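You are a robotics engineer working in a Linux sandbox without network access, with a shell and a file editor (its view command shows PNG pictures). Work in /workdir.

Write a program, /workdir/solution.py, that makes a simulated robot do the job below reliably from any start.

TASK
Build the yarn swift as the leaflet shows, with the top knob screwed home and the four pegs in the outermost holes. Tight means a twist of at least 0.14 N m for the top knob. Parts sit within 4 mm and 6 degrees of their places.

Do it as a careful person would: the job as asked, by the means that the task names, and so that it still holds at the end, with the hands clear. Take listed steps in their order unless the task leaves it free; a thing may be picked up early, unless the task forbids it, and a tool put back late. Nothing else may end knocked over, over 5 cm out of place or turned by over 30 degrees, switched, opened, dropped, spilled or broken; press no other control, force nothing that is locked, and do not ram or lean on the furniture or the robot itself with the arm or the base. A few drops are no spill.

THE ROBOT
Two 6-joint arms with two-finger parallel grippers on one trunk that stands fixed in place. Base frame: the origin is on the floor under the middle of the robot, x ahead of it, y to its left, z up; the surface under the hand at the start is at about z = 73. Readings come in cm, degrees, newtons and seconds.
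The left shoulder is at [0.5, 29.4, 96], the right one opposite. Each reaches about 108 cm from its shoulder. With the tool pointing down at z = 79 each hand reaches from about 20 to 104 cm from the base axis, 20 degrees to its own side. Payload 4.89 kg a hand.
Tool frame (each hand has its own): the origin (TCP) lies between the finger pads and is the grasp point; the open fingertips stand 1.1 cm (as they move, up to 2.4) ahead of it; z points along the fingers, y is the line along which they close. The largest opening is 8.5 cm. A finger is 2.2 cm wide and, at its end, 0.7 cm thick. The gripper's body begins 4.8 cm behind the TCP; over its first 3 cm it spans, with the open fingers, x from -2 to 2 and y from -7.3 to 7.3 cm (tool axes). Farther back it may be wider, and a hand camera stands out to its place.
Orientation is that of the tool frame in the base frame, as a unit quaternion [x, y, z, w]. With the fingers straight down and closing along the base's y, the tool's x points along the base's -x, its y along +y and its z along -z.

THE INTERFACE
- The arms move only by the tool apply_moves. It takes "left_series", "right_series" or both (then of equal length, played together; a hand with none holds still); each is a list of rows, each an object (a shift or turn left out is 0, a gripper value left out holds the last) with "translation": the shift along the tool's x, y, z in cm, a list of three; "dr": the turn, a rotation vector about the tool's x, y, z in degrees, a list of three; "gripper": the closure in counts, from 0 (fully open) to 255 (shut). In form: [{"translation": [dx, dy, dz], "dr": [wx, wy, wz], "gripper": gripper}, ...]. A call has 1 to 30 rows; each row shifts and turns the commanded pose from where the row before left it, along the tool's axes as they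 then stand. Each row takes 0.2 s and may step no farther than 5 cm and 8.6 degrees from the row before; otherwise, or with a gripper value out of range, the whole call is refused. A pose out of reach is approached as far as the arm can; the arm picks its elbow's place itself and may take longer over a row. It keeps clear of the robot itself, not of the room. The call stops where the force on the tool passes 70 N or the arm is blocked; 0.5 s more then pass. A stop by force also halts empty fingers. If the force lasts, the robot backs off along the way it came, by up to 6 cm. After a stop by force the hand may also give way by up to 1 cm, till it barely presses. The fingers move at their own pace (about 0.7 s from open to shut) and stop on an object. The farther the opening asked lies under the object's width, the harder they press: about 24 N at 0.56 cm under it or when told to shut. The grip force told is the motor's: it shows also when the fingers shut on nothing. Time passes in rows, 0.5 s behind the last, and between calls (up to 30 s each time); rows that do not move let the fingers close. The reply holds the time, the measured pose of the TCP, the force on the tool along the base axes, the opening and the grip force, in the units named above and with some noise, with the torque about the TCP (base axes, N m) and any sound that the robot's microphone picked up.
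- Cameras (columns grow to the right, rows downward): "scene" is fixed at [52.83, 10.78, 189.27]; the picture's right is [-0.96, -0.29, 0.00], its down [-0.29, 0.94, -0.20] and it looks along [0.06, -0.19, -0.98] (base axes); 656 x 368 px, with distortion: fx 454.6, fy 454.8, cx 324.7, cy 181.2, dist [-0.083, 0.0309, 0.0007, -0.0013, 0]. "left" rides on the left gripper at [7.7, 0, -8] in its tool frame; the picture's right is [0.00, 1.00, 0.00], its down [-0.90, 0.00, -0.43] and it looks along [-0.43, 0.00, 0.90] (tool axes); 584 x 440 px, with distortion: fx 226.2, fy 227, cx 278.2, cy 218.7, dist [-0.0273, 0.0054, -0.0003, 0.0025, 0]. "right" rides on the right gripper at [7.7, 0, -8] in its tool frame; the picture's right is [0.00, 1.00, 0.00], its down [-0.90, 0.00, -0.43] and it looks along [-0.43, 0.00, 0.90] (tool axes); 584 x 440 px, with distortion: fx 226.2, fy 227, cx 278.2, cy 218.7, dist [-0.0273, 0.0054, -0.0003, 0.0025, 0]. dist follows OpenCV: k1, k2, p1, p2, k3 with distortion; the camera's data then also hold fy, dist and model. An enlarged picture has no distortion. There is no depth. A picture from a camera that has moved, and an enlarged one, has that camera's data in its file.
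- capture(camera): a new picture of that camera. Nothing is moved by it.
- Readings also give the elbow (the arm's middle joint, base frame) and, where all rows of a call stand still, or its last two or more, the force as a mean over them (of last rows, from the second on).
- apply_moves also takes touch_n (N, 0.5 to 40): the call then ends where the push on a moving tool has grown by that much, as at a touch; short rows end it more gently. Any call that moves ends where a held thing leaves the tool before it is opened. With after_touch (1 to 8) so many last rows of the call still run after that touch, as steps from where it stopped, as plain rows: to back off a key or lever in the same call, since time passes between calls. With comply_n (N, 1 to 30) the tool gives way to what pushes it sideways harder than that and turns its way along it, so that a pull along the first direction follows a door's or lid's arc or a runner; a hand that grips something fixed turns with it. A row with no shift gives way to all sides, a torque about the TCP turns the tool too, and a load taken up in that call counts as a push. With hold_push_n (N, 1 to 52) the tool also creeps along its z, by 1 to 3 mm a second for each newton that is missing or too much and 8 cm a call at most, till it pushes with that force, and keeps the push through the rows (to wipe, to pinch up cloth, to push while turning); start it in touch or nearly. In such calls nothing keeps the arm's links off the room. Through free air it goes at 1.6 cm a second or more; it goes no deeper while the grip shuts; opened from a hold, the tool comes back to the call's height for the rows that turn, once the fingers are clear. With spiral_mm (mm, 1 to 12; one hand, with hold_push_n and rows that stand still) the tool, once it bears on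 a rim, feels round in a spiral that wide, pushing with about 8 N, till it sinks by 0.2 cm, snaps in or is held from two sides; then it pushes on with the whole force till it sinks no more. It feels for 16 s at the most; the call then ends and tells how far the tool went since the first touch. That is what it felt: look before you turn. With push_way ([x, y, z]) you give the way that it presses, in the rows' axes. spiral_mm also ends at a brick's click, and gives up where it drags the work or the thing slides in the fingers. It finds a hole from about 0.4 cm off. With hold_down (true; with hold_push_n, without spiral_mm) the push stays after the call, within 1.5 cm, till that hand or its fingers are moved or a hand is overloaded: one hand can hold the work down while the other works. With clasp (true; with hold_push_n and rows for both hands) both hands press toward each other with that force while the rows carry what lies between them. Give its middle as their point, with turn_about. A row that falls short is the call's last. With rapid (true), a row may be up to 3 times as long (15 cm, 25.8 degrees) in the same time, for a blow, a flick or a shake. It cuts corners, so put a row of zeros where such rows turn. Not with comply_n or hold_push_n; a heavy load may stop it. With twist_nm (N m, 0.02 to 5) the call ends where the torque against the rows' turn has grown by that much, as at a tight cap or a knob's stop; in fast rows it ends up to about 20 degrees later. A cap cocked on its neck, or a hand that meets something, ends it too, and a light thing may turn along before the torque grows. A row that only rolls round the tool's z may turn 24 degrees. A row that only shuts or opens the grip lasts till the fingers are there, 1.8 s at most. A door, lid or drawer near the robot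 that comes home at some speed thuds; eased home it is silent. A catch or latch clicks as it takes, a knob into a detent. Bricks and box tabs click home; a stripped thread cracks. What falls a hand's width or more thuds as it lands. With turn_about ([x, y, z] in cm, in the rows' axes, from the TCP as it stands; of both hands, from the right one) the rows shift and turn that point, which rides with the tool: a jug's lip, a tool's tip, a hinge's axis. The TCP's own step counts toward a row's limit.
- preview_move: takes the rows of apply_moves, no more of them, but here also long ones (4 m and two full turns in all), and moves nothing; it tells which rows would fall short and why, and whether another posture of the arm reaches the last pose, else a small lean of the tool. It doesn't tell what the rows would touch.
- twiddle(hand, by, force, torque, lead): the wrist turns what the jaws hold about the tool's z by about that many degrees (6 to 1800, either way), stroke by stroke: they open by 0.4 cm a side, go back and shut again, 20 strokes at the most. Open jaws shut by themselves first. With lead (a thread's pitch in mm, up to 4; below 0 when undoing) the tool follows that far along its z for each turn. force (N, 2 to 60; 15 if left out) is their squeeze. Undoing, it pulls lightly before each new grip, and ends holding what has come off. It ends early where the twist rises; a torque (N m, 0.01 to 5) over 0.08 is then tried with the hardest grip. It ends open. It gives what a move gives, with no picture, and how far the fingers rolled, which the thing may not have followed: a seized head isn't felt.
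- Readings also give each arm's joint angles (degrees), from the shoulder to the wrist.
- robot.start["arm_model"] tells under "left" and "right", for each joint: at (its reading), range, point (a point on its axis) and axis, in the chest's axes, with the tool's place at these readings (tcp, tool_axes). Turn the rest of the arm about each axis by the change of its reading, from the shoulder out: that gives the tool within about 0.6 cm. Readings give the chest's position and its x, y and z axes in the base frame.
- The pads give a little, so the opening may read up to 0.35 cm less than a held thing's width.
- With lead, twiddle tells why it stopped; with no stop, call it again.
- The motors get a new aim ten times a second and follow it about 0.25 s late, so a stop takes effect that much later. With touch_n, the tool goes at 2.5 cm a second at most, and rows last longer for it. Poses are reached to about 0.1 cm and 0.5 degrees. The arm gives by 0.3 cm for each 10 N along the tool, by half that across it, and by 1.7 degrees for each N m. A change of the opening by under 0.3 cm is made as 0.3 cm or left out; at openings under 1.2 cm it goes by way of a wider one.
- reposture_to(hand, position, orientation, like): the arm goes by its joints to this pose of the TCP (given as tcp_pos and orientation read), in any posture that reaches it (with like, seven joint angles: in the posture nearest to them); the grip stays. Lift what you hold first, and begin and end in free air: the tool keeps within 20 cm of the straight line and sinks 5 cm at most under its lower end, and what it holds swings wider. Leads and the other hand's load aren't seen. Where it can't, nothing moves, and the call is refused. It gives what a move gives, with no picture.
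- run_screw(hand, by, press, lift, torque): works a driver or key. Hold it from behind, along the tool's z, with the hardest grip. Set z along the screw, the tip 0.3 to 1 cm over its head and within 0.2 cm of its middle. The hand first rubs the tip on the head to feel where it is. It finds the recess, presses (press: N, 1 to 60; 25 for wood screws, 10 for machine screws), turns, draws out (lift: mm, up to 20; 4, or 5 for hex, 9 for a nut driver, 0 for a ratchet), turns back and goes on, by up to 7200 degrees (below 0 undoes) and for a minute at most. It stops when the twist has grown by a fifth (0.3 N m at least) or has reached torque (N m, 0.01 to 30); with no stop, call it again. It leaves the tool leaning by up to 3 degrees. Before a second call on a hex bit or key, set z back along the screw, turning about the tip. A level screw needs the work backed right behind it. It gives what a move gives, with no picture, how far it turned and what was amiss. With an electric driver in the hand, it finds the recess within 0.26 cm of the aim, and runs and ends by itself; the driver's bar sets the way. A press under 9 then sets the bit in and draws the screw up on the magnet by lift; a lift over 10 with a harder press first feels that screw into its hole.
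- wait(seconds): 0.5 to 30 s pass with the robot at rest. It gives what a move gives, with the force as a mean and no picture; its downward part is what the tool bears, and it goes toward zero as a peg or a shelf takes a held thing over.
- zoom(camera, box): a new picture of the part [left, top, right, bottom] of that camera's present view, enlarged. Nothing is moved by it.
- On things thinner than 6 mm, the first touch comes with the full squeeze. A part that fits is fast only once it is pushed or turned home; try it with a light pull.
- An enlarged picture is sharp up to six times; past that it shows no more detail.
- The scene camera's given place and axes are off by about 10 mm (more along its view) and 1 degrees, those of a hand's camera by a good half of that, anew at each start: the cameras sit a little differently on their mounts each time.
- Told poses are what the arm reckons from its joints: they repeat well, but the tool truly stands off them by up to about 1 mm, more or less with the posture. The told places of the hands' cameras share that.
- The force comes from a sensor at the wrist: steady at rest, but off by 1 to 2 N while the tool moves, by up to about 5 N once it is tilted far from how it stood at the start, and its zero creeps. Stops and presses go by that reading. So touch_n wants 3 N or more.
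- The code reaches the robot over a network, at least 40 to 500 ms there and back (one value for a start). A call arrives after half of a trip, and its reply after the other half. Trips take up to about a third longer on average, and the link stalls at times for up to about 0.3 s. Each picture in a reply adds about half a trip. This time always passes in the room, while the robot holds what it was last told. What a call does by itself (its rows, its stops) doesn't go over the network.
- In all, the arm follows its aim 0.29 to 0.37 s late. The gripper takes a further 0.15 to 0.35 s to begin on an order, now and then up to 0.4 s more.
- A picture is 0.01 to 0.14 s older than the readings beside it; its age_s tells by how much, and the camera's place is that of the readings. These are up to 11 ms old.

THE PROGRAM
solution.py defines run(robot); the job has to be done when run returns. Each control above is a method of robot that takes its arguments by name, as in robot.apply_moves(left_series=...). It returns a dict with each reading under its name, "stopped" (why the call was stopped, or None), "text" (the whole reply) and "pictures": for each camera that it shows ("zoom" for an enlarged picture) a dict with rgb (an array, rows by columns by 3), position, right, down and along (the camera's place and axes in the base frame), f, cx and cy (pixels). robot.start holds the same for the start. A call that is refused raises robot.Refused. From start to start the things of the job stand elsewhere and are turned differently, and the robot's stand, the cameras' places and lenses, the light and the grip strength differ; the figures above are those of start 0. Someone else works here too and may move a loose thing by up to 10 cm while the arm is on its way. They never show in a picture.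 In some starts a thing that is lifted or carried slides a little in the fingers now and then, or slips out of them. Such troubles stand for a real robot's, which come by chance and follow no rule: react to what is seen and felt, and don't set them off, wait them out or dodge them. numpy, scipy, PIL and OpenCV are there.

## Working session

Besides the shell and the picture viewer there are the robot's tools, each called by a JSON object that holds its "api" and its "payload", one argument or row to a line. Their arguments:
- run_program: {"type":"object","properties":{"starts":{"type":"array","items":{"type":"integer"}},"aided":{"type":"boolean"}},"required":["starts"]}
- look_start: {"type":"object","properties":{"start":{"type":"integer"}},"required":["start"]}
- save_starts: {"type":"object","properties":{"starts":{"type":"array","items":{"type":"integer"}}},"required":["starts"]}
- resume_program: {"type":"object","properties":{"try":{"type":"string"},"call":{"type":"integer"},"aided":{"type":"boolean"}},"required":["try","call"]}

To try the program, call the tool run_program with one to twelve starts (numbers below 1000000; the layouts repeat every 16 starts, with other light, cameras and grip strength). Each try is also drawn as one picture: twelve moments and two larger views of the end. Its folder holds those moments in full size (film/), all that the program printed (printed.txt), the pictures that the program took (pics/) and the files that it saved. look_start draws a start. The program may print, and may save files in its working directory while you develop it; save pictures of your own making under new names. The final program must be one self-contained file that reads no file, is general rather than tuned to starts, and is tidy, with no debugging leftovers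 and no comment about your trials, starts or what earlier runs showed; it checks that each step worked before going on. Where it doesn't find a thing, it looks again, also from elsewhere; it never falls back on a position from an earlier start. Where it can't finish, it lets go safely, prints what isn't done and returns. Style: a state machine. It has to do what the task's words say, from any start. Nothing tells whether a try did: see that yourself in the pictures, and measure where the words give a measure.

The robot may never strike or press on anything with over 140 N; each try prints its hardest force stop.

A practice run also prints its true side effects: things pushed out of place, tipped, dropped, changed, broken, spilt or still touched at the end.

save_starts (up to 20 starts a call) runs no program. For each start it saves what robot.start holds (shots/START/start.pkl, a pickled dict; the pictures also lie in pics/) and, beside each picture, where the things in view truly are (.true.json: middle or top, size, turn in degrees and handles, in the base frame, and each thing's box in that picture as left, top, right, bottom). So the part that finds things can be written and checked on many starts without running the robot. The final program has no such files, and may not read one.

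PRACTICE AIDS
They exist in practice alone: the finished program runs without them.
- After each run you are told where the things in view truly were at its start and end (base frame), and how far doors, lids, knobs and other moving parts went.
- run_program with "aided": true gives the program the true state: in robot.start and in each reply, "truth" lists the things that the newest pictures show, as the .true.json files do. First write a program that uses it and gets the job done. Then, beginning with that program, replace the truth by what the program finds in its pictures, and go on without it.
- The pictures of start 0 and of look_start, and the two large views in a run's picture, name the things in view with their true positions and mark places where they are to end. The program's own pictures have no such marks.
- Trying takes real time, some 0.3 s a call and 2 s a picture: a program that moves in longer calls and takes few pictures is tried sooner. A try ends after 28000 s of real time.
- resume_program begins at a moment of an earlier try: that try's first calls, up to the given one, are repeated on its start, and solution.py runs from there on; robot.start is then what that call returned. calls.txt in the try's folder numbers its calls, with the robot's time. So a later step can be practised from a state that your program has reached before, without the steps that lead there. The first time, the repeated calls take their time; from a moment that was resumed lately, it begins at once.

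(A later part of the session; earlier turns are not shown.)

{"api": "run_program", "payload": {
  "starts": [248,249,250,251,252,253,254,255,256,257,258,259]
}}

```text
start 248: the program ran to its end; ended at 1879 s after 955 calls; force stops 0; side effects: none; picture: runs/070_start248/film.png
truly, at the start (base frame, cm): swift foot middle [75.3, -1.8, 76.8], turned -152.0 degrees; cross foot middle [48.3, -21.7, 74.9], turned -45.0 degrees; spacer middle [33.6, -28.7, 74.6], turned 139.0 degrees; brass washer middle [43.1, -24.0, 74.9], turned -135.0 degrees; swift arm middle [96.1, 15.8, 75.5], turned -30.0 degrees; swift arm middle [99.4, 21.5, 75.5], turned -30.0 degrees; yarn peg middle [31.8, -20.5, 79.7], turned -135.0 degrees; yarn peg middle [36.1, -24.7, 79.7], turned -135.0 degrees; yarn peg middle [40.3, -29.0, 79.7], turned -135.0 degrees; yarn peg middle [44.5, -33.2, 79.7], turned -135.0 degrees; top knob middle [54.9, -41.1, 74.8], turned 29.0 degrees; leaflet middle [81.7, -29.8, 86.3], turned -140.0 degrees; parts board middle [44.2, -25.8, 74.3], turned -135.0 degrees
truly, at the end (base frame, cm): swift foot middle [69.3, 2.4, 76.8], turned -142.0 degrees; cross foot middle [69.3, 2.4, 74.1], turned -52.0 degrees; spacer middle [69.3, 2.4, 76.3], turned 134.0 degrees; brass washer middle [69.3, 2.4, 77.6], turned -135.0 degrees; swift arm middle [69.3, 2.3, 78.7], turned -98.0 degrees; swift arm middle [69.3, 2.3, 78.7], turned -8.0 degrees; yarn peg middle [72.0, 21.6, 83.7], turned -50.0 degrees; yarn peg middle [50.1, 4.8, 83.7], turned -130.0 degrees; yarn peg middle [66.7, -17.0, 83.7], turned -112.0 degrees; yarn peg middle [88.6, -0.4, 83.7], turned -129.0 degrees; top knob middle [69.3, 2.4, 81.1], turned 18.0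 degrees
The foot stands ready.
The cross foot is on.
The spacer is on.
The washer is on.
The lower arm is on.
The upper arm is on.
The knob is on.
The knob is tight.
Setback in place: the peg in the lower arm slipped out of the fingers.
Setback in place: the peg in the lower arm did not go home.
The peg in the lower arm is on.
The peg in the lower arm is on.
Both pegs of the lower arm are home.
The peg in the upper arm is on.
The peg in the upper arm is on.
Both pegs of the upper arm are home.
The yarn swift is built.

start 249: the program ran to its end; ended at 1624 s after 838 calls; force stops 0; side effects: none; picture: runs/070_start249/film.png
truly, at the start (base frame, cm): swift foot middle [58.9, 5.0, 76.8], turned 66.0 degrees; cross foot middle [57.6, -21.0, 74.9], turned -178.0 degrees; spacer middle [39.6, -20.8, 74.9], turned -72.0 degrees; brass washer middle [53.3, -26.7, 74.9], turned -91.0 degrees; swift arm middle [65.9, 39.2, 75.5], turned 10.0 degrees; swift arm middle [64.8, 45.7, 75.5], turned 10.0 degrees; yarn peg middle [42.7, -32.0, 79.7], turned -91.0 degrees; yarn peg middle [48.7, -32.1, 79.7], turned -91.0 degrees; yarn peg middle [54.7, -32.2, 79.7], turned -91.0 degrees; yarn peg middle [60.7, -32.3, 79.7], turned -91.0 degrees; top knob middle [60.5, -27.9, 75.2], turned 168.0 degrees; parts board middle [55.2, -27.2, 74.3], turned -91.0 degrees; parts board middle [65.4, 42.4, 73.8], turned -80.0 degrees; leaflet middle [90.8, 6.9, 86.3], turned -86.0 degrees
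truly, at the end (base frame, cm): swift foot middle [54.9, 5.0, 76.8], turned 76.0 degrees; cross foot middle [54.9, 5.0, 74.1], turned 165.0 degrees; spacer middle [54.9, 4.9, 76.3], turned -72.0 degrees; brass washer middle [54.9, 5.0, 77.6], turned -83.0 degrees; swift arm middle [54.9, 5.0, 78.7], turned -61.0 degrees; swift arm middle [54.9, 4.9, 78.7], turned 29.0 degrees; yarn peg middle [71.8, 14.4, 83.7], turned -91.0 degrees; yarn peg middle [64.4, -12.1, 83.7], turned -92.0 degrees; yarn peg middle [45.5, 21.9, 83.7], turned -92.0 degrees; yarn peg middle [37.9, -4.6, 83.7], turned -92.0 degrees; top knob middle [54.9, 5.0, 81.1], turned -178.0 degrees
The foot stands ready.
The cross foot is on.
The spacer is on.
The washer is on.
The lower arm is on.
The upper arm is on.
The knob is on.
The knob is tight.
The peg in the lower arm is on.
The peg in the lower arm is on.
Both pegs of the lower arm are home.
The peg in the upper arm is on.
Setback in place: the peg in the upper arm did not go home.
The peg in the upper arm is on.
Both pegs of the upper arm are home.
The yarn swift is built.

start 250: the program ran to its end; ended at 1615 s after 832 calls; force stops 0; side effects: none; picture: runs/070_start250/film.png
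truly, at the start (base frame, cm): swift foot middle [58.4, -5.3, 76.8], turned 92.0 degrees; cross foot middle [44.7, -16.7, 74.9], turned -51.0 degrees; spacer middle [34.3, -14.3, 74.9], turned 41.0 degrees; brass washer middle [39.3, -18.5, 74.9], turned -141.0 degrees; swift arm middle [84.5, 17.2, 75.5], turned -31.0 degrees; swift arm middle [89.8, 20.7, 75.5], turned -32.0 degrees; yarn peg middle [28.4, -13.8, 79.7], turned -141.0 degrees; yarn peg middle [32.2, -18.5, 79.7], turned -141.0 degrees; yarn peg middle [35.9, -23.1, 79.7], turned -141.0 degrees; yarn peg middle [39.7, -27.8, 79.7], turned -141.0 degrees; top knob middle [43.4, -24.3, 75.2], turned 143.0 degrees; parts board middle [40.2, -20.4, 74.3], turned -141.0 degrees; leaflet middle [81.5, -29.8, 86.3], turned -125.0 degrees; parts board middle [88.1, 17.9, 73.8], turned -122.0 degrees
truly, at the end (base frame, cm): swift foot middle [56.3, -1.3, 76.8], turned 82.0 degrees; cross foot middle [56.4, -1.3, 74.1], turned 172.0 degrees; spacer middle [56.3, -1.3, 76.3], turned 23.0 degrees; brass washer middle [56.3, -1.3, 77.6], turned -135.0 degrees; swift arm middle [56.3, -1.3, 78.7], turned -53.0 degrees; swift arm middle [56.3, -1.3, 78.7], turned 37.0 degrees; yarn peg middle [71.8, 10.6, 83.7], turned -148.0 degrees; yarn peg middle [68.2, -16.7, 83.7], turned -149.0 degrees; yarn peg middle [44.5, 14.2, 83.7], turned -135.0 degrees; yarn peg middle [40.8, -13.1, 83.7], turned -149.0 degrees; top knob middle [56.3, -1.3, 81.1], turned 159.0 degrees
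The foot stands ready.
The cross foot is on.
The spacer is on.
The washer is on.
The lower arm is on.
Setback in place: the upper arm slipped out of the fingers.
The upper arm is on.
The knob is on.
The knob is tight.
The peg in the lower arm is on.
The peg in the lower arm is on.
Both pegs of the lower arm are home.
The peg in the upper arm is on.
The peg in the upper arm is on.
Both pegs of the upper arm are home.
The yarn swift is built.

start 251: the program ran to its end; ended at 1876 s after 845 calls; force stops 0; side effects: none; picture: runs/070_start251/film.png
truly, at the start (base frame, cm): swift foot middle [63.9, -9.7, 76.8], turned 1.0 degrees; cross foot middle [51.8, -21.4, 74.9], turned 139.0 degrees; spacer middle [51.2, -30.0, 74.9], turned -57.0 degrees; brass washer middle [45.3, -23.4, 74.9], turned -137.0 degrees; swift arm middle [95.0, 17.4, 75.5], turned -62.0 degrees; swift arm middle [100.9, 20.5, 75.5], turned -62.0 degrees; yarn peg middle [34.1, -19.4, 79.7], turned -137.0 degrees; yarn peg middle [38.2, -23.8, 79.7], turned -137.0 degrees; yarn peg middle [42.3, -28.2, 79.7], turned -137.0 degrees; yarn peg middle [46.4, -32.6, 79.7], turned -137.0 degrees; top knob middle [55.2, -36.5, 75.2], turned 89.0 degrees; parts board middle [46.3, -25.2, 74.3], turned -137.0 degrees; leaflet middle [81.5, -32.9, 86.3], turned -130.0 degrees
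truly, at the end (base frame, cm): swift foot middle [59.9, -3.7, 76.8], turned -24.0 degrees; cross foot middle [59.9, -3.7, 74.1], turned 67.0 degrees; spacer middle [59.9, -3.7, 76.3], turned -67.0 degrees; brass washer middle [59.9, -3.8, 77.6], turned 178.0 degrees; swift arm middle [59.9, -3.8, 78.7], turned 22.0 degrees; swift arm middle [59.9, -3.7, 78.7], turned -68.0 degrees; yarn peg middle [41.9, -11.1, 83.7], turned -131.0 degrees; yarn peg middle [78.0, 3.6, 83.7], turned -131.0 degrees; yarn peg middle [52.6, 14.3, 83.7], turned -131.0 degrees; yarn peg middle [67.3, -21.7, 83.7], turned -130.0 degrees; top knob middle [59.9, -3.7, 81.1], turned 101.0 degrees
The foot stands ready.
The cross foot is on.
The spacer is on.
The washer is on.
The lower arm is on.
The upper arm is on.
The knob is on.
The knob is tight.
Setback in place: the peg in the lower arm did not go home.
The peg in the lower arm is on.
The peg in the lower arm is on.
Both pegs of the lower arm are home.
Setback in place: the peg in the upper arm did not go home.
The peg in the upper arm is on.
The peg in the upper arm is on.
Both pegs of the upper arm are home.
The yarn swift is built.

start 252: the program ran to its end; ended at 1767 s after 797 calls; force stops 0; side effects: none; picture: runs/070_start252/film.png
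truly, at the start (base frame, cm): swift foot middle [68.4, 6.8, 76.8], turned 103.0 degrees; cross foot middle [59.2, -17.9, 74.6], turned -41.0 degrees; spacer middle [38.2, 5.0, 74.9], turned 118.0 degrees; brass washer middle [43.1, -8.4, 74.9], turned -139.0 degrees; swift arm middle [88.1, 27.7, 75.5], turned -31.0 degrees; swift arm middle [91.5, 33.4, 75.5], turned -31.0 degrees; yarn peg middle [32.0, -4.2, 79.7], turned -139.0 degrees; yarn peg middle [36.0, -8.7, 79.7], turned -139.0 degrees; yarn peg middle [39.9, -13.2, 79.7], turned -139.0 degrees; yarn peg middle [43.9, -17.7, 79.7], turned -139.0 degrees; top knob middle [50.8, -20.3, 75.2], turned -139.0 degrees; parts board middle [44.0, -10.3, 74.3], turned -139.0 degrees; parts board middle [89.8, 30.5, 73.8], turned -121.0 degrees
truly, at the end (base frame, cm): swift foot middle [66.4, 10.9, 76.8], turned 103.0 degrees; cross foot middle [66.5, 10.9, 74.1], turned 13.0 degrees; spacer middle [66.4, 10.9, 76.3], turned 113.0 degrees; brass washer middle [66.5, 10.9, 77.6], turned -142.0 degrees; swift arm middle [66.4, 10.9, 78.7], turned -32.0 degrees; swift arm middle [66.4, 10.9, 78.7], turned 58.0 degrees; yarn peg middle [83.0, 0.7, 83.7], turned -141.0 degrees; yarn peg middle [49.8, 21.2, 83.7], turned -141.0 degrees; yarn peg middle [56.2, -5.6, 83.7], turned -141.0 degrees; yarn peg middle [76.7, 27.5, 83.7], turned -141.0 degrees; top knob middle [66.4, 10.9, 81.1], turned -131.0 degrees
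The foot stands ready.
The cross foot is on.
The spacer is on.
The washer is on.
The lower arm is on.
The upper arm is on.
The knob is on.
The knob is tight.
The peg in the lower arm is on.
The peg in the lower arm is on.
Both pegs of the lower arm are home.
The peg in the upper arm is on.
The peg in the upper arm is on.
Both pegs of the upper arm are home.
The yarn swift is built.

start 253: the program ran to its end; ended at 1496 s after 791 calls; force stops 0; side effects: none; picture: runs/070_start253/film.png
truly, at the start (base frame, cm): swift foot middle [49.0, 50.9, 76.8], turned -141.0 degrees; cross foot middle [45.5, 15.1, 74.9], turned -5.0 degrees; spacer middle [28.1, 10.5, 74.6], turned 83.0 degrees; brass washer middle [43.1, 10.0, 74.9], turned -95.0 degrees; swift arm middle [52.4, 74.5, 75.5], turned 5.0 degrees; swift arm middle [51.9, 81.1, 75.5], turned 5.0 degrees; yarn peg middle [32.1, 5.4, 79.7], turned -95.0 degrees; yarn peg middle [38.1, 4.9, 79.7], turned -95.0 degrees; yarn peg middle [44.1, 4.3, 79.7], turned -95.0 degrees; yarn peg middle [50.1, 3.8, 79.7], turned -95.0 degrees; top knob middle [60.8, -1.3, 74.9], turned 171.0 degrees; parts board middle [45.0, 9.3, 74.3], turned -95.0 degrees; parts board middle [52.2, 77.8, 73.8], turned -85.0 degrees
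truly, at the end (base frame, cm): swift foot middle [49.0, 54.9, 76.8], turned -125.0 degrees; cross foot middle [49.0, 54.9, 74.1], turned -35.0 degrees; spacer middle [49.0, 54.9, 76.3], turned 82.0 degrees; brass washer middle [49.0, 55.0, 77.6], turned -59.0 degrees; swift arm middle [49.0, 54.9, 78.7], turned -78.0 degrees; swift arm middle [49.0, 54.9, 78.7], turned 11.0 degrees; yarn peg middle [29.9, 51.2, 83.7], turned -98.0 degrees; yarn peg middle [45.1, 74.0, 83.7], turned -98.0 degrees; yarn peg middle [52.9, 35.8, 83.7], turned -102.0 degrees; yarn peg middle [68.2, 58.6, 83.7], turned -99.0 degrees; top knob middle [49.0, 54.9, 81.1], turned 169.0 degrees; parts board middle [52.2, 77.8, 73.8], turned -85.0 degrees
The foot stands ready.
The cross foot is on.
The spacer is on.
The washer is on.
The lower arm is on.
The upper arm is on.
The knob is on.
The knob is tight.
The peg in the lower arm is on.
The peg in the lower arm is on.
Both pegs of the lower arm are home.
The peg in the upper arm is on.
The peg in the upper arm is on.
Both pegs of the upper arm are home.
The yarn swift is built.

start 254: the program ran to its end; ended at 1562 s after 788 calls; force stops 0; side effects: none; picture: runs/070_start254/film.png
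truly, at the start (base frame, cm): swift foot middle [70.5, -1.0, 76.8], turned -48.0 degrees; cross foot middle [47.8, -11.2, 74.8], turned 124.0 degrees; spacer middle [59.7, -33.8, 74.7], turned 139.0 degrees; brass washer middle [46.7, -20.5, 74.9], turned -135.0 degrees; swift arm middle [92.6, 18.0, 75.5], turned -48.0 degrees; swift arm middle [97.5, 22.4, 75.5], turned -48.0 degrees; yarn peg middle [35.4, -17.0, 79.7], turned -135.0 degrees; yarn peg middle [39.6, -21.2, 79.7], turned -135.0 degrees; yarn peg middle [43.8, -25.5, 79.7], turned -135.0 degrees; yarn peg middle [48.1, -29.7, 79.7], turned -135.0 degrees; top knob middle [57.7, -24.9, 75.2], turned -54.0 degrees; parts board middle [47.7, -22.3, 74.3], turned -135.0 degrees
truly, at the end (base frame, cm): swift foot middle [70.6, -1.0, 76.8], turned -48.0 degrees; cross foot middle [70.6, -1.0, 74.1], turned 43.0 degrees; spacer middle [70.6, -1.0, 76.3], turned 132.0 degrees; brass washer middle [70.6, -1.0, 77.6], turned -115.0 degrees; swift arm middle [70.5, -1.0, 78.7], turned 176.0 degrees; swift arm middle [70.6, -1.0, 78.7], turned -94.0 degrees; yarn peg middle [90.0, -2.2, 83.7], turned -120.0 degrees; yarn peg middle [71.9, 18.5, 83.7], turned -139.0 degrees; yarn peg middle [51.1, 0.3, 83.7], turned -123.0 degrees; yarn peg middle [69.3, -20.4, 83.7], turned -139.0 degrees; top knob middle [70.6, -1.0, 81.1], turned -49.0 degrees
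The foot stands ready.
The cross foot is on.
Setback in place: the spacer did not go home.
The spacer is on.
The washer is on.
The lower arm is on.
The upper arm is on.
The knob is on.
The knob is tight.
The peg in the lower arm is on.
The peg in the lower arm is on.
Both pegs of the lower arm are home.
The peg in the upper arm is on.
The peg in the upper arm is on.
Both pegs of the upper arm are home.
The yarn swift is built.

start 255: the program ran to its end; ended at 1518 s after 785 calls; force stops 0; side effects: none; picture: runs/070_start255/film.png
truly, at the start (base frame, cm): swift foot middle [63.3, -7.8, 76.8], turned 146.0 degrees; cross foot middle [51.2, -28.1, 74.9], turned -49.0 degrees; spacer middle [33.8, -23.3, 74.9], turned 54.0 degrees; brass washer middle [44.0, -31.4, 74.9], turned -134.0 degrees; swift arm middle [100.7, 16.1, 73.9], turned -57.0 degrees; swift arm middle [92.8, 17.9, 75.5], turned -57.0 degrees; yarn peg middle [32.6, -28.0, 79.7], turned -134.0 degrees; yarn peg middle [36.9, -32.2, 79.7], turned -134.0 degrees; yarn peg middle [41.2, -36.4, 79.7], turned -134.0 degrees; yarn peg middle [45.5, -40.6, 79.7], turned -134.0 degrees; top knob middle [48.1, -36.6, 75.2], turned 117.0 degrees; parts board middle [90.0, 16.1, 73.8], turned -147.0 degrees; parts board middle [45.0, -33.1, 74.3], turned -134.0 degrees; leaflet middle [89.5, -33.6, 86.3], turned -140.0 degrees
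truly, at the end (base frame, cm): swift foot middle [63.3, -7.7, 76.8], turned 146.0 degrees; cross foot middle [63.4, -7.7, 74.1], turned 56.0 degrees; spacer middle [63.3, -7.7, 76.3], turned 49.0 degrees; brass washer middle [63.4, -7.7, 77.6], turned -72.0 degrees; swift arm middle [63.3, -7.7, 78.7], turned 11.0 degrees; swift arm middle [63.3, -7.6, 78.7], turned -80.0 degrees; yarn peg middle [59.9, 11.6, 83.7], turned -139.0 degrees; yarn peg middle [44.2, -11.3, 83.7], turned -143.0 degrees; yarn peg middle [82.4, -4.0, 83.7], turned -137.0 degrees; yarn peg middle [66.8, -26.8, 83.7], turned -140.0 degrees; top knob middle [63.3, -7.7, 81.1], turned 121.0 degrees; parts board middle [45.0, -33.1, 74.3], turned -134.0 degrees
The foot stands ready.
The cross foot is on.
The spacer is on.
The washer is on.
The lower arm is on.
The upper arm is on.
The knob is on.
The knob is tight.
The peg in the lower arm is on.
The peg in the lower arm is on.
Both pegs of the lower arm are home.
The peg in the upper arm is on.
The peg in the upper arm is on.
Both pegs of the upper arm are home.
The yarn swift is built.

start 256: the program ran to its end; ended at 1577 s after 832 calls; force stops 0; side effects: none; picture: runs/070_start256/film.png
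truly, at the start (base frame, cm): swift foot middle [74.1, -0.8, 76.8], turned -100.0 degrees; cross foot middle [45.8, -23.4, 74.9], turned -43.0 degrees; spacer middle [43.7, -30.2, 74.9], turned 37.0 degrees; brass washer middle [40.7, -25.9, 74.9], turned -133.0 degrees; swift arm middle [94.2, 11.3, 75.5], turned -48.0 degrees; swift arm middle [99.2, 15.7, 75.5], turned -48.0 degrees; yarn peg middle [29.3, -22.8, 79.7], turned -133.0 degrees; yarn peg middle [33.7, -26.9, 79.7], turned -133.0 degrees; yarn peg middle [38.1, -31.0, 79.7], turned -133.0 degrees; yarn peg middle [42.5, -35.1, 79.7], turned -133.0 degrees; top knob middle [51.2, -40.5, 75.2], turned 48.0 degrees; parts board middle [41.8, -27.6, 74.3], turned -133.0 degrees; leaflet middle [84.2, -35.9, 86.3], turned -139.0 degrees
truly, at the end (base frame, cm): swift foot middle [72.2, 3.1, 76.8], turned -105.0 degrees; cross foot middle [72.2, 3.1, 74.1], turned -15.0 degrees; spacer middle [72.2, 3.2, 76.3], turned 38.0 degrees; brass washer middle [72.2, 3.1, 77.6], turned -173.0 degrees; swift arm middle [72.2, 3.1, 78.7], turned -61.0 degrees; swift arm middle [72.1, 3.1, 78.7], turned 29.0 degrees; yarn peg middle [62.7, 20.2, 83.7], turned -138.0 degrees; yarn peg middle [55.1, -6.3, 83.7], turned -137.0 degrees; yarn peg middle [81.6, -13.9, 83.7], turned -133.0 degrees; yarn peg middle [89.2, 12.5, 83.7], turned -118.0 degrees; top knob middle [72.2, 3.1, 81.1], turned 56.0 degrees
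The foot stands ready.
The cross foot is on.
The spacer is on.
The washer is on.
The lower arm is on.
The upper arm is on.
The knob is on.
The knob is tight.
The peg in the lower arm is on.
The peg in the lower arm is on.
Both pegs of the lower arm are home.
The peg in the upper arm is on.
The peg in the upper arm is on.
Both pegs of the upper arm are home.
The yarn swift is built.

start 257: the program ran to its end; ended at 1822 s after 881 calls; force stops 0; side effects: none; picture: runs/070_start257/film.png
truly, at the start (base frame, cm): swift foot middle [73.2, 18.2, 76.8], turned -14.0 degrees; cross foot middle [69.5, -16.2, 74.9], turned 0.0 degrees; spacer middle [52.9, -18.4, 74.7], turned -20.0 degrees; brass washer middle [67.5, -21.5, 74.9], turned -90.0 degrees; swift arm middle [70.1, 38.3, 75.5], turned 1.0 degrees; swift arm middle [75.0, 46.8, 75.5], turned 0.0 degrees; yarn peg middle [57.0, -27.0, 79.7], turned -90.0 degrees; yarn peg middle [63.0, -27.0, 79.7], turned -90.0 degrees; yarn peg middle [69.0, -27.0, 79.7], turned -90.0 degrees; yarn peg middle [75.0, -27.0, 79.7], turned -90.0 degrees; top knob middle [85.4, -26.7, 75.2], turned 46.0 degrees; parts board middle [69.5, -22.0, 74.3], turned -90.0 degrees
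truly, at the end (base frame, cm): swift foot middle [69.2, 14.2, 76.8], turned -14.0 degrees; cross foot middle [69.2, 14.2, 74.1], turned -103.0 degrees; spacer middle [69.2, 14.3, 76.3], turned -63.0 degrees; brass washer middle [69.2, 14.2, 77.6], turned 175.0 degrees; swift arm middle [69.2, 14.2, 78.7], turned 33.0 degrees; swift arm middle [69.1, 14.2, 78.7], turned -57.0 degrees; yarn peg middle [58.4, 30.5, 83.7], turned -101.0 degrees; yarn peg middle [85.4, 24.9, 83.7], turned -87.0 degrees; yarn peg middle [52.9, 3.5, 83.7], turned -74.0 degrees; yarn peg middle [79.8, -2.1, 83.7], turned -87.0 degrees; top knob middle [69.2, 14.2, 81.1], turned 57.0 degrees
The foot stands ready.
Setback in place: the cross foot slipped out of the fingers.
The cross foot is on.
The spacer is on.
The washer is on.
The lower arm is on.
The upper arm is on.
The knob is on.
The knob is tight.
The peg in the lower arm is on.
The peg in the lower arm is on.
Both pegs of the lower arm are home.
The peg in the upper arm is on.
The peg in the upper arm is on.
Both pegs of the upper arm are home.
The yarn swift is built.

start 258: the program ran to its end; ended at 1636 s after 850 calls; force stops 0; side effects: none; picture: runs/070_start258/film.png
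truly, at the start (base frame, cm): swift foot middle [75.5, 18.3, 76.8], turned 155.0 degrees; cross foot middle [48.4, -6.0, 74.9], turned -43.0 degrees; spacer middle [36.2, -3.0, 74.9], turned -133.0 degrees; brass washer middle [43.3, -8.6, 74.9], turned -133.0 degrees; swift arm middle [89.9, 30.8, 75.5], turned -62.0 degrees; swift arm middle [95.7, 33.9, 75.5], turned -62.0 degrees; yarn peg middle [31.9, -5.5, 79.7], turned -133.0 degrees; yarn peg middle [36.3, -9.6, 79.7], turned -133.0 degrees; yarn peg middle [40.7, -13.6, 79.7], turned -133.0 degrees; yarn peg middle [45.1, -17.7, 79.7], turned -133.0 degrees; top knob middle [53.1, -26.2, 74.9], turned -156.0 degrees; parts board middle [44.4, -10.3, 74.3], turned -133.0 degrees; leaflet middle [83.0, -21.0, 86.3], turned -123.0 degrees
truly, at the end (base frame, cm): swift foot middle [73.5, 20.3, 76.8], turned 140.0 degrees; cross foot middle [73.5, 20.3, 74.1], turned -130.0 degrees; spacer middle [73.5, 20.3, 76.3], turned -148.0 degrees; brass washer middle [73.5, 20.3, 77.6], turned 133.0 degrees; swift arm middle [73.5, 20.3, 78.7], turned 5.0 degrees; swift arm middle [73.5, 20.3, 78.7], turned -85.0 degrees; yarn peg middle [71.7, 39.8, 83.7], turned -128.0 degrees; yarn peg middle [93.0, 22.1, 83.7], turned -112.0 degrees; yarn peg middle [54.1, 18.5, 83.7], turned -125.0 degrees; yarn peg middle [75.4, 1.0, 83.7], turned -128.0 degrees; top knob middle [73.5, 20.3, 81.1], turned -147.0 degrees
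The foot stands ready.
The cross foot is on.
Setback in pick: the spacer is not where it was.
The spacer is on.
The washer is on.
The lower arm is on.
The upper arm is on.
The knob is on.
The knob is tight.
The peg in the lower arm is on.
The peg in the lower arm is on.
Both pegs of the lower arm are home.
The peg in the upper arm is on.
Setback in place: the peg in the upper arm did not go home.
The peg in the upper arm is on.
Both pegs of the upper arm are home.
The yarn swift is built.

start 259: the program ran to its end; ended at 1837 s after 867 calls; force stops 0; side effects: none; picture: runs/070_start259/film.png
truly, at the start (base frame, cm): swift foot middle [69.7, 14.3, 76.8], turned -34.0 degrees; cross foot middle [50.1, -6.2, 74.9], turned -45.0 degrees; spacer middle [38.1, -2.6, 74.9], turned -135.0 degrees; brass washer middle [44.9, -8.5, 74.9], turned -135.0 degrees; swift arm middle [87.8, 30.4, 75.0], turned -67.0 degrees; swift arm middle [96.6, 35.7, 75.5], turned -53.0 degrees; yarn peg middle [33.6, -4.9, 79.7], turned -135.0 degrees; yarn peg middle [37.8, -9.1, 79.7], turned -135.0 degrees; yarn peg middle [42.0, -13.4, 79.7], turned -135.0 degrees; yarn peg middle [46.3, -17.7, 79.7], turned -135.0 degrees; top knob middle [52.1, -18.6, 75.2], turned 67.0 degrees; leaflet middle [86.1, -13.1, 86.3], turned -134.0 degrees; parts board middle [46.0, -10.3, 74.3], turned -135.0 degrees
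truly, at the end (base frame, cm): swift foot middle [67.7, 16.3, 76.8], turned -39.0 degrees; cross foot middle [67.7, 16.3, 74.1], turned -129.0 degrees; spacer middle [67.7, 16.3, 76.3], turned -144.0 degrees; brass washer middle [67.7, 16.3, 77.6], turned -136.0 degrees; swift arm middle [67.7, 16.3, 78.7], turned 6.0 degrees; swift arm middle [67.7, 16.3, 78.7], turned -84.0 degrees; yarn peg middle [87.1, 18.5, 83.7], turned -128.0 degrees; yarn peg middle [65.6, 35.7, 83.7], turned -135.0 degrees; yarn peg middle [48.4, 14.1, 83.7], turned -129.0 degrees; yarn peg middle [69.9, -3.1, 83.7], turned -129.0 degrees; top knob middle [67.7, 16.3, 81.1], turned 82.0 degrees
The foot stands ready.
The cross foot is on.
Setback in pick: the fingers missed the spacer.
Setback in pick: the spacer is not where it was.
The spacer is on.
The washer is on.
The lower arm is on.
Setback in place: the upper arm slipped out of the fingers.
The upper arm is on.
The knob is on.
The knob is tight.
The peg in the lower arm is on.
The peg in the lower arm is on.
Both pegs of the lower arm are home.
The peg in the upper arm is on.
The peg in the upper arm is on.
Both pegs of the upper arm are home.
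The yarn swift is built.
```

View /workdir/runs/070_start259/film.png

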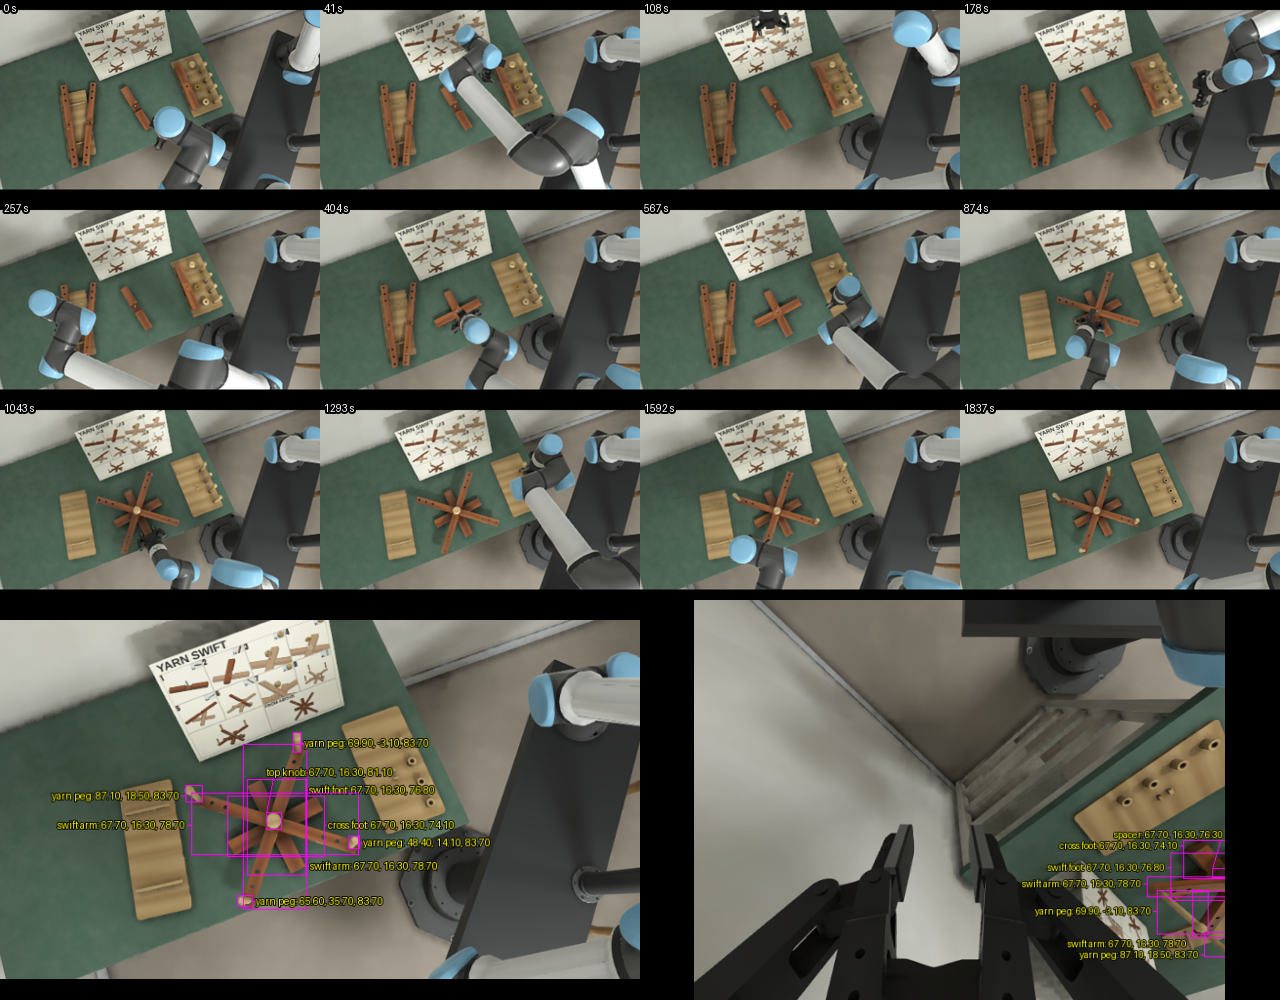

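```bash
cd /workdir && cmp solution.py runs/070_start259/solution.py && echo "identical to tested file"; grep -n -i "open(\|truth\|pickle\|np.save\|imwrite\|forced\|DEV\b\|debug\|trial\|start [0-9]" solution.py; awk 'length>110' solution.py | wc -l; sed -n 1,19p solution.py; grep -n "print(" solution.py; cat runs/070_start2*/printed.txt | grep Setback | sort | uniq -c
```

```text
identical to tested file
0
"""Builds a yarn swift from its parts, in the order of its leaflet.

Every part is found by fitting the edges of its shape to enlarged pictures, is
measured again in the fingers, and is checked in its place before the next one.
Lengths are in cm, angles in degrees, and poses are 4 x 4 matrices.
"""
from collections import Counter
from contextlib import contextmanager, suppress
from copy import copy
from dataclasses import dataclass, field
from enum import Enum
from functools import cached_property, lru_cache
from itertools import islice, permutations, product

import cv2
import numpy as np
from scipy.spatial import KDTree
from scipy.spatial.transform import Rotation

1794:                print(f"While searching: {setback}.")
2048:                print(f"Setback in {state.value}: {setback}.")
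2139:        print("The foot stands ready.")
2375:        print(f"The {part.name} is on.")
2415:        print("The knob is tight.")
2475:        print(f"Both pegs of the {self.part.base.name} are home.")
2505:        print("Not done: " + ", ".join(undone) + "." if undone else "The yarn swift is built.")
      1 Setback in pick: the fingers missed the spacer.
      2 Setback in pick: the spacer is not where it was.
      1 Setback in place: the cross foot slipped out of the fingers.
      2 Setback in place: the peg in the lower arm did not go home.
      1 Setback in place: the peg in the lower arm slipped out of the fingers.
      3 Setback in place: the peg in the upper arm did not go home.
      1 Setback in place: the spacer did not go home.
      2 Setback in place: the upper arm slipped out of the fingers.
```

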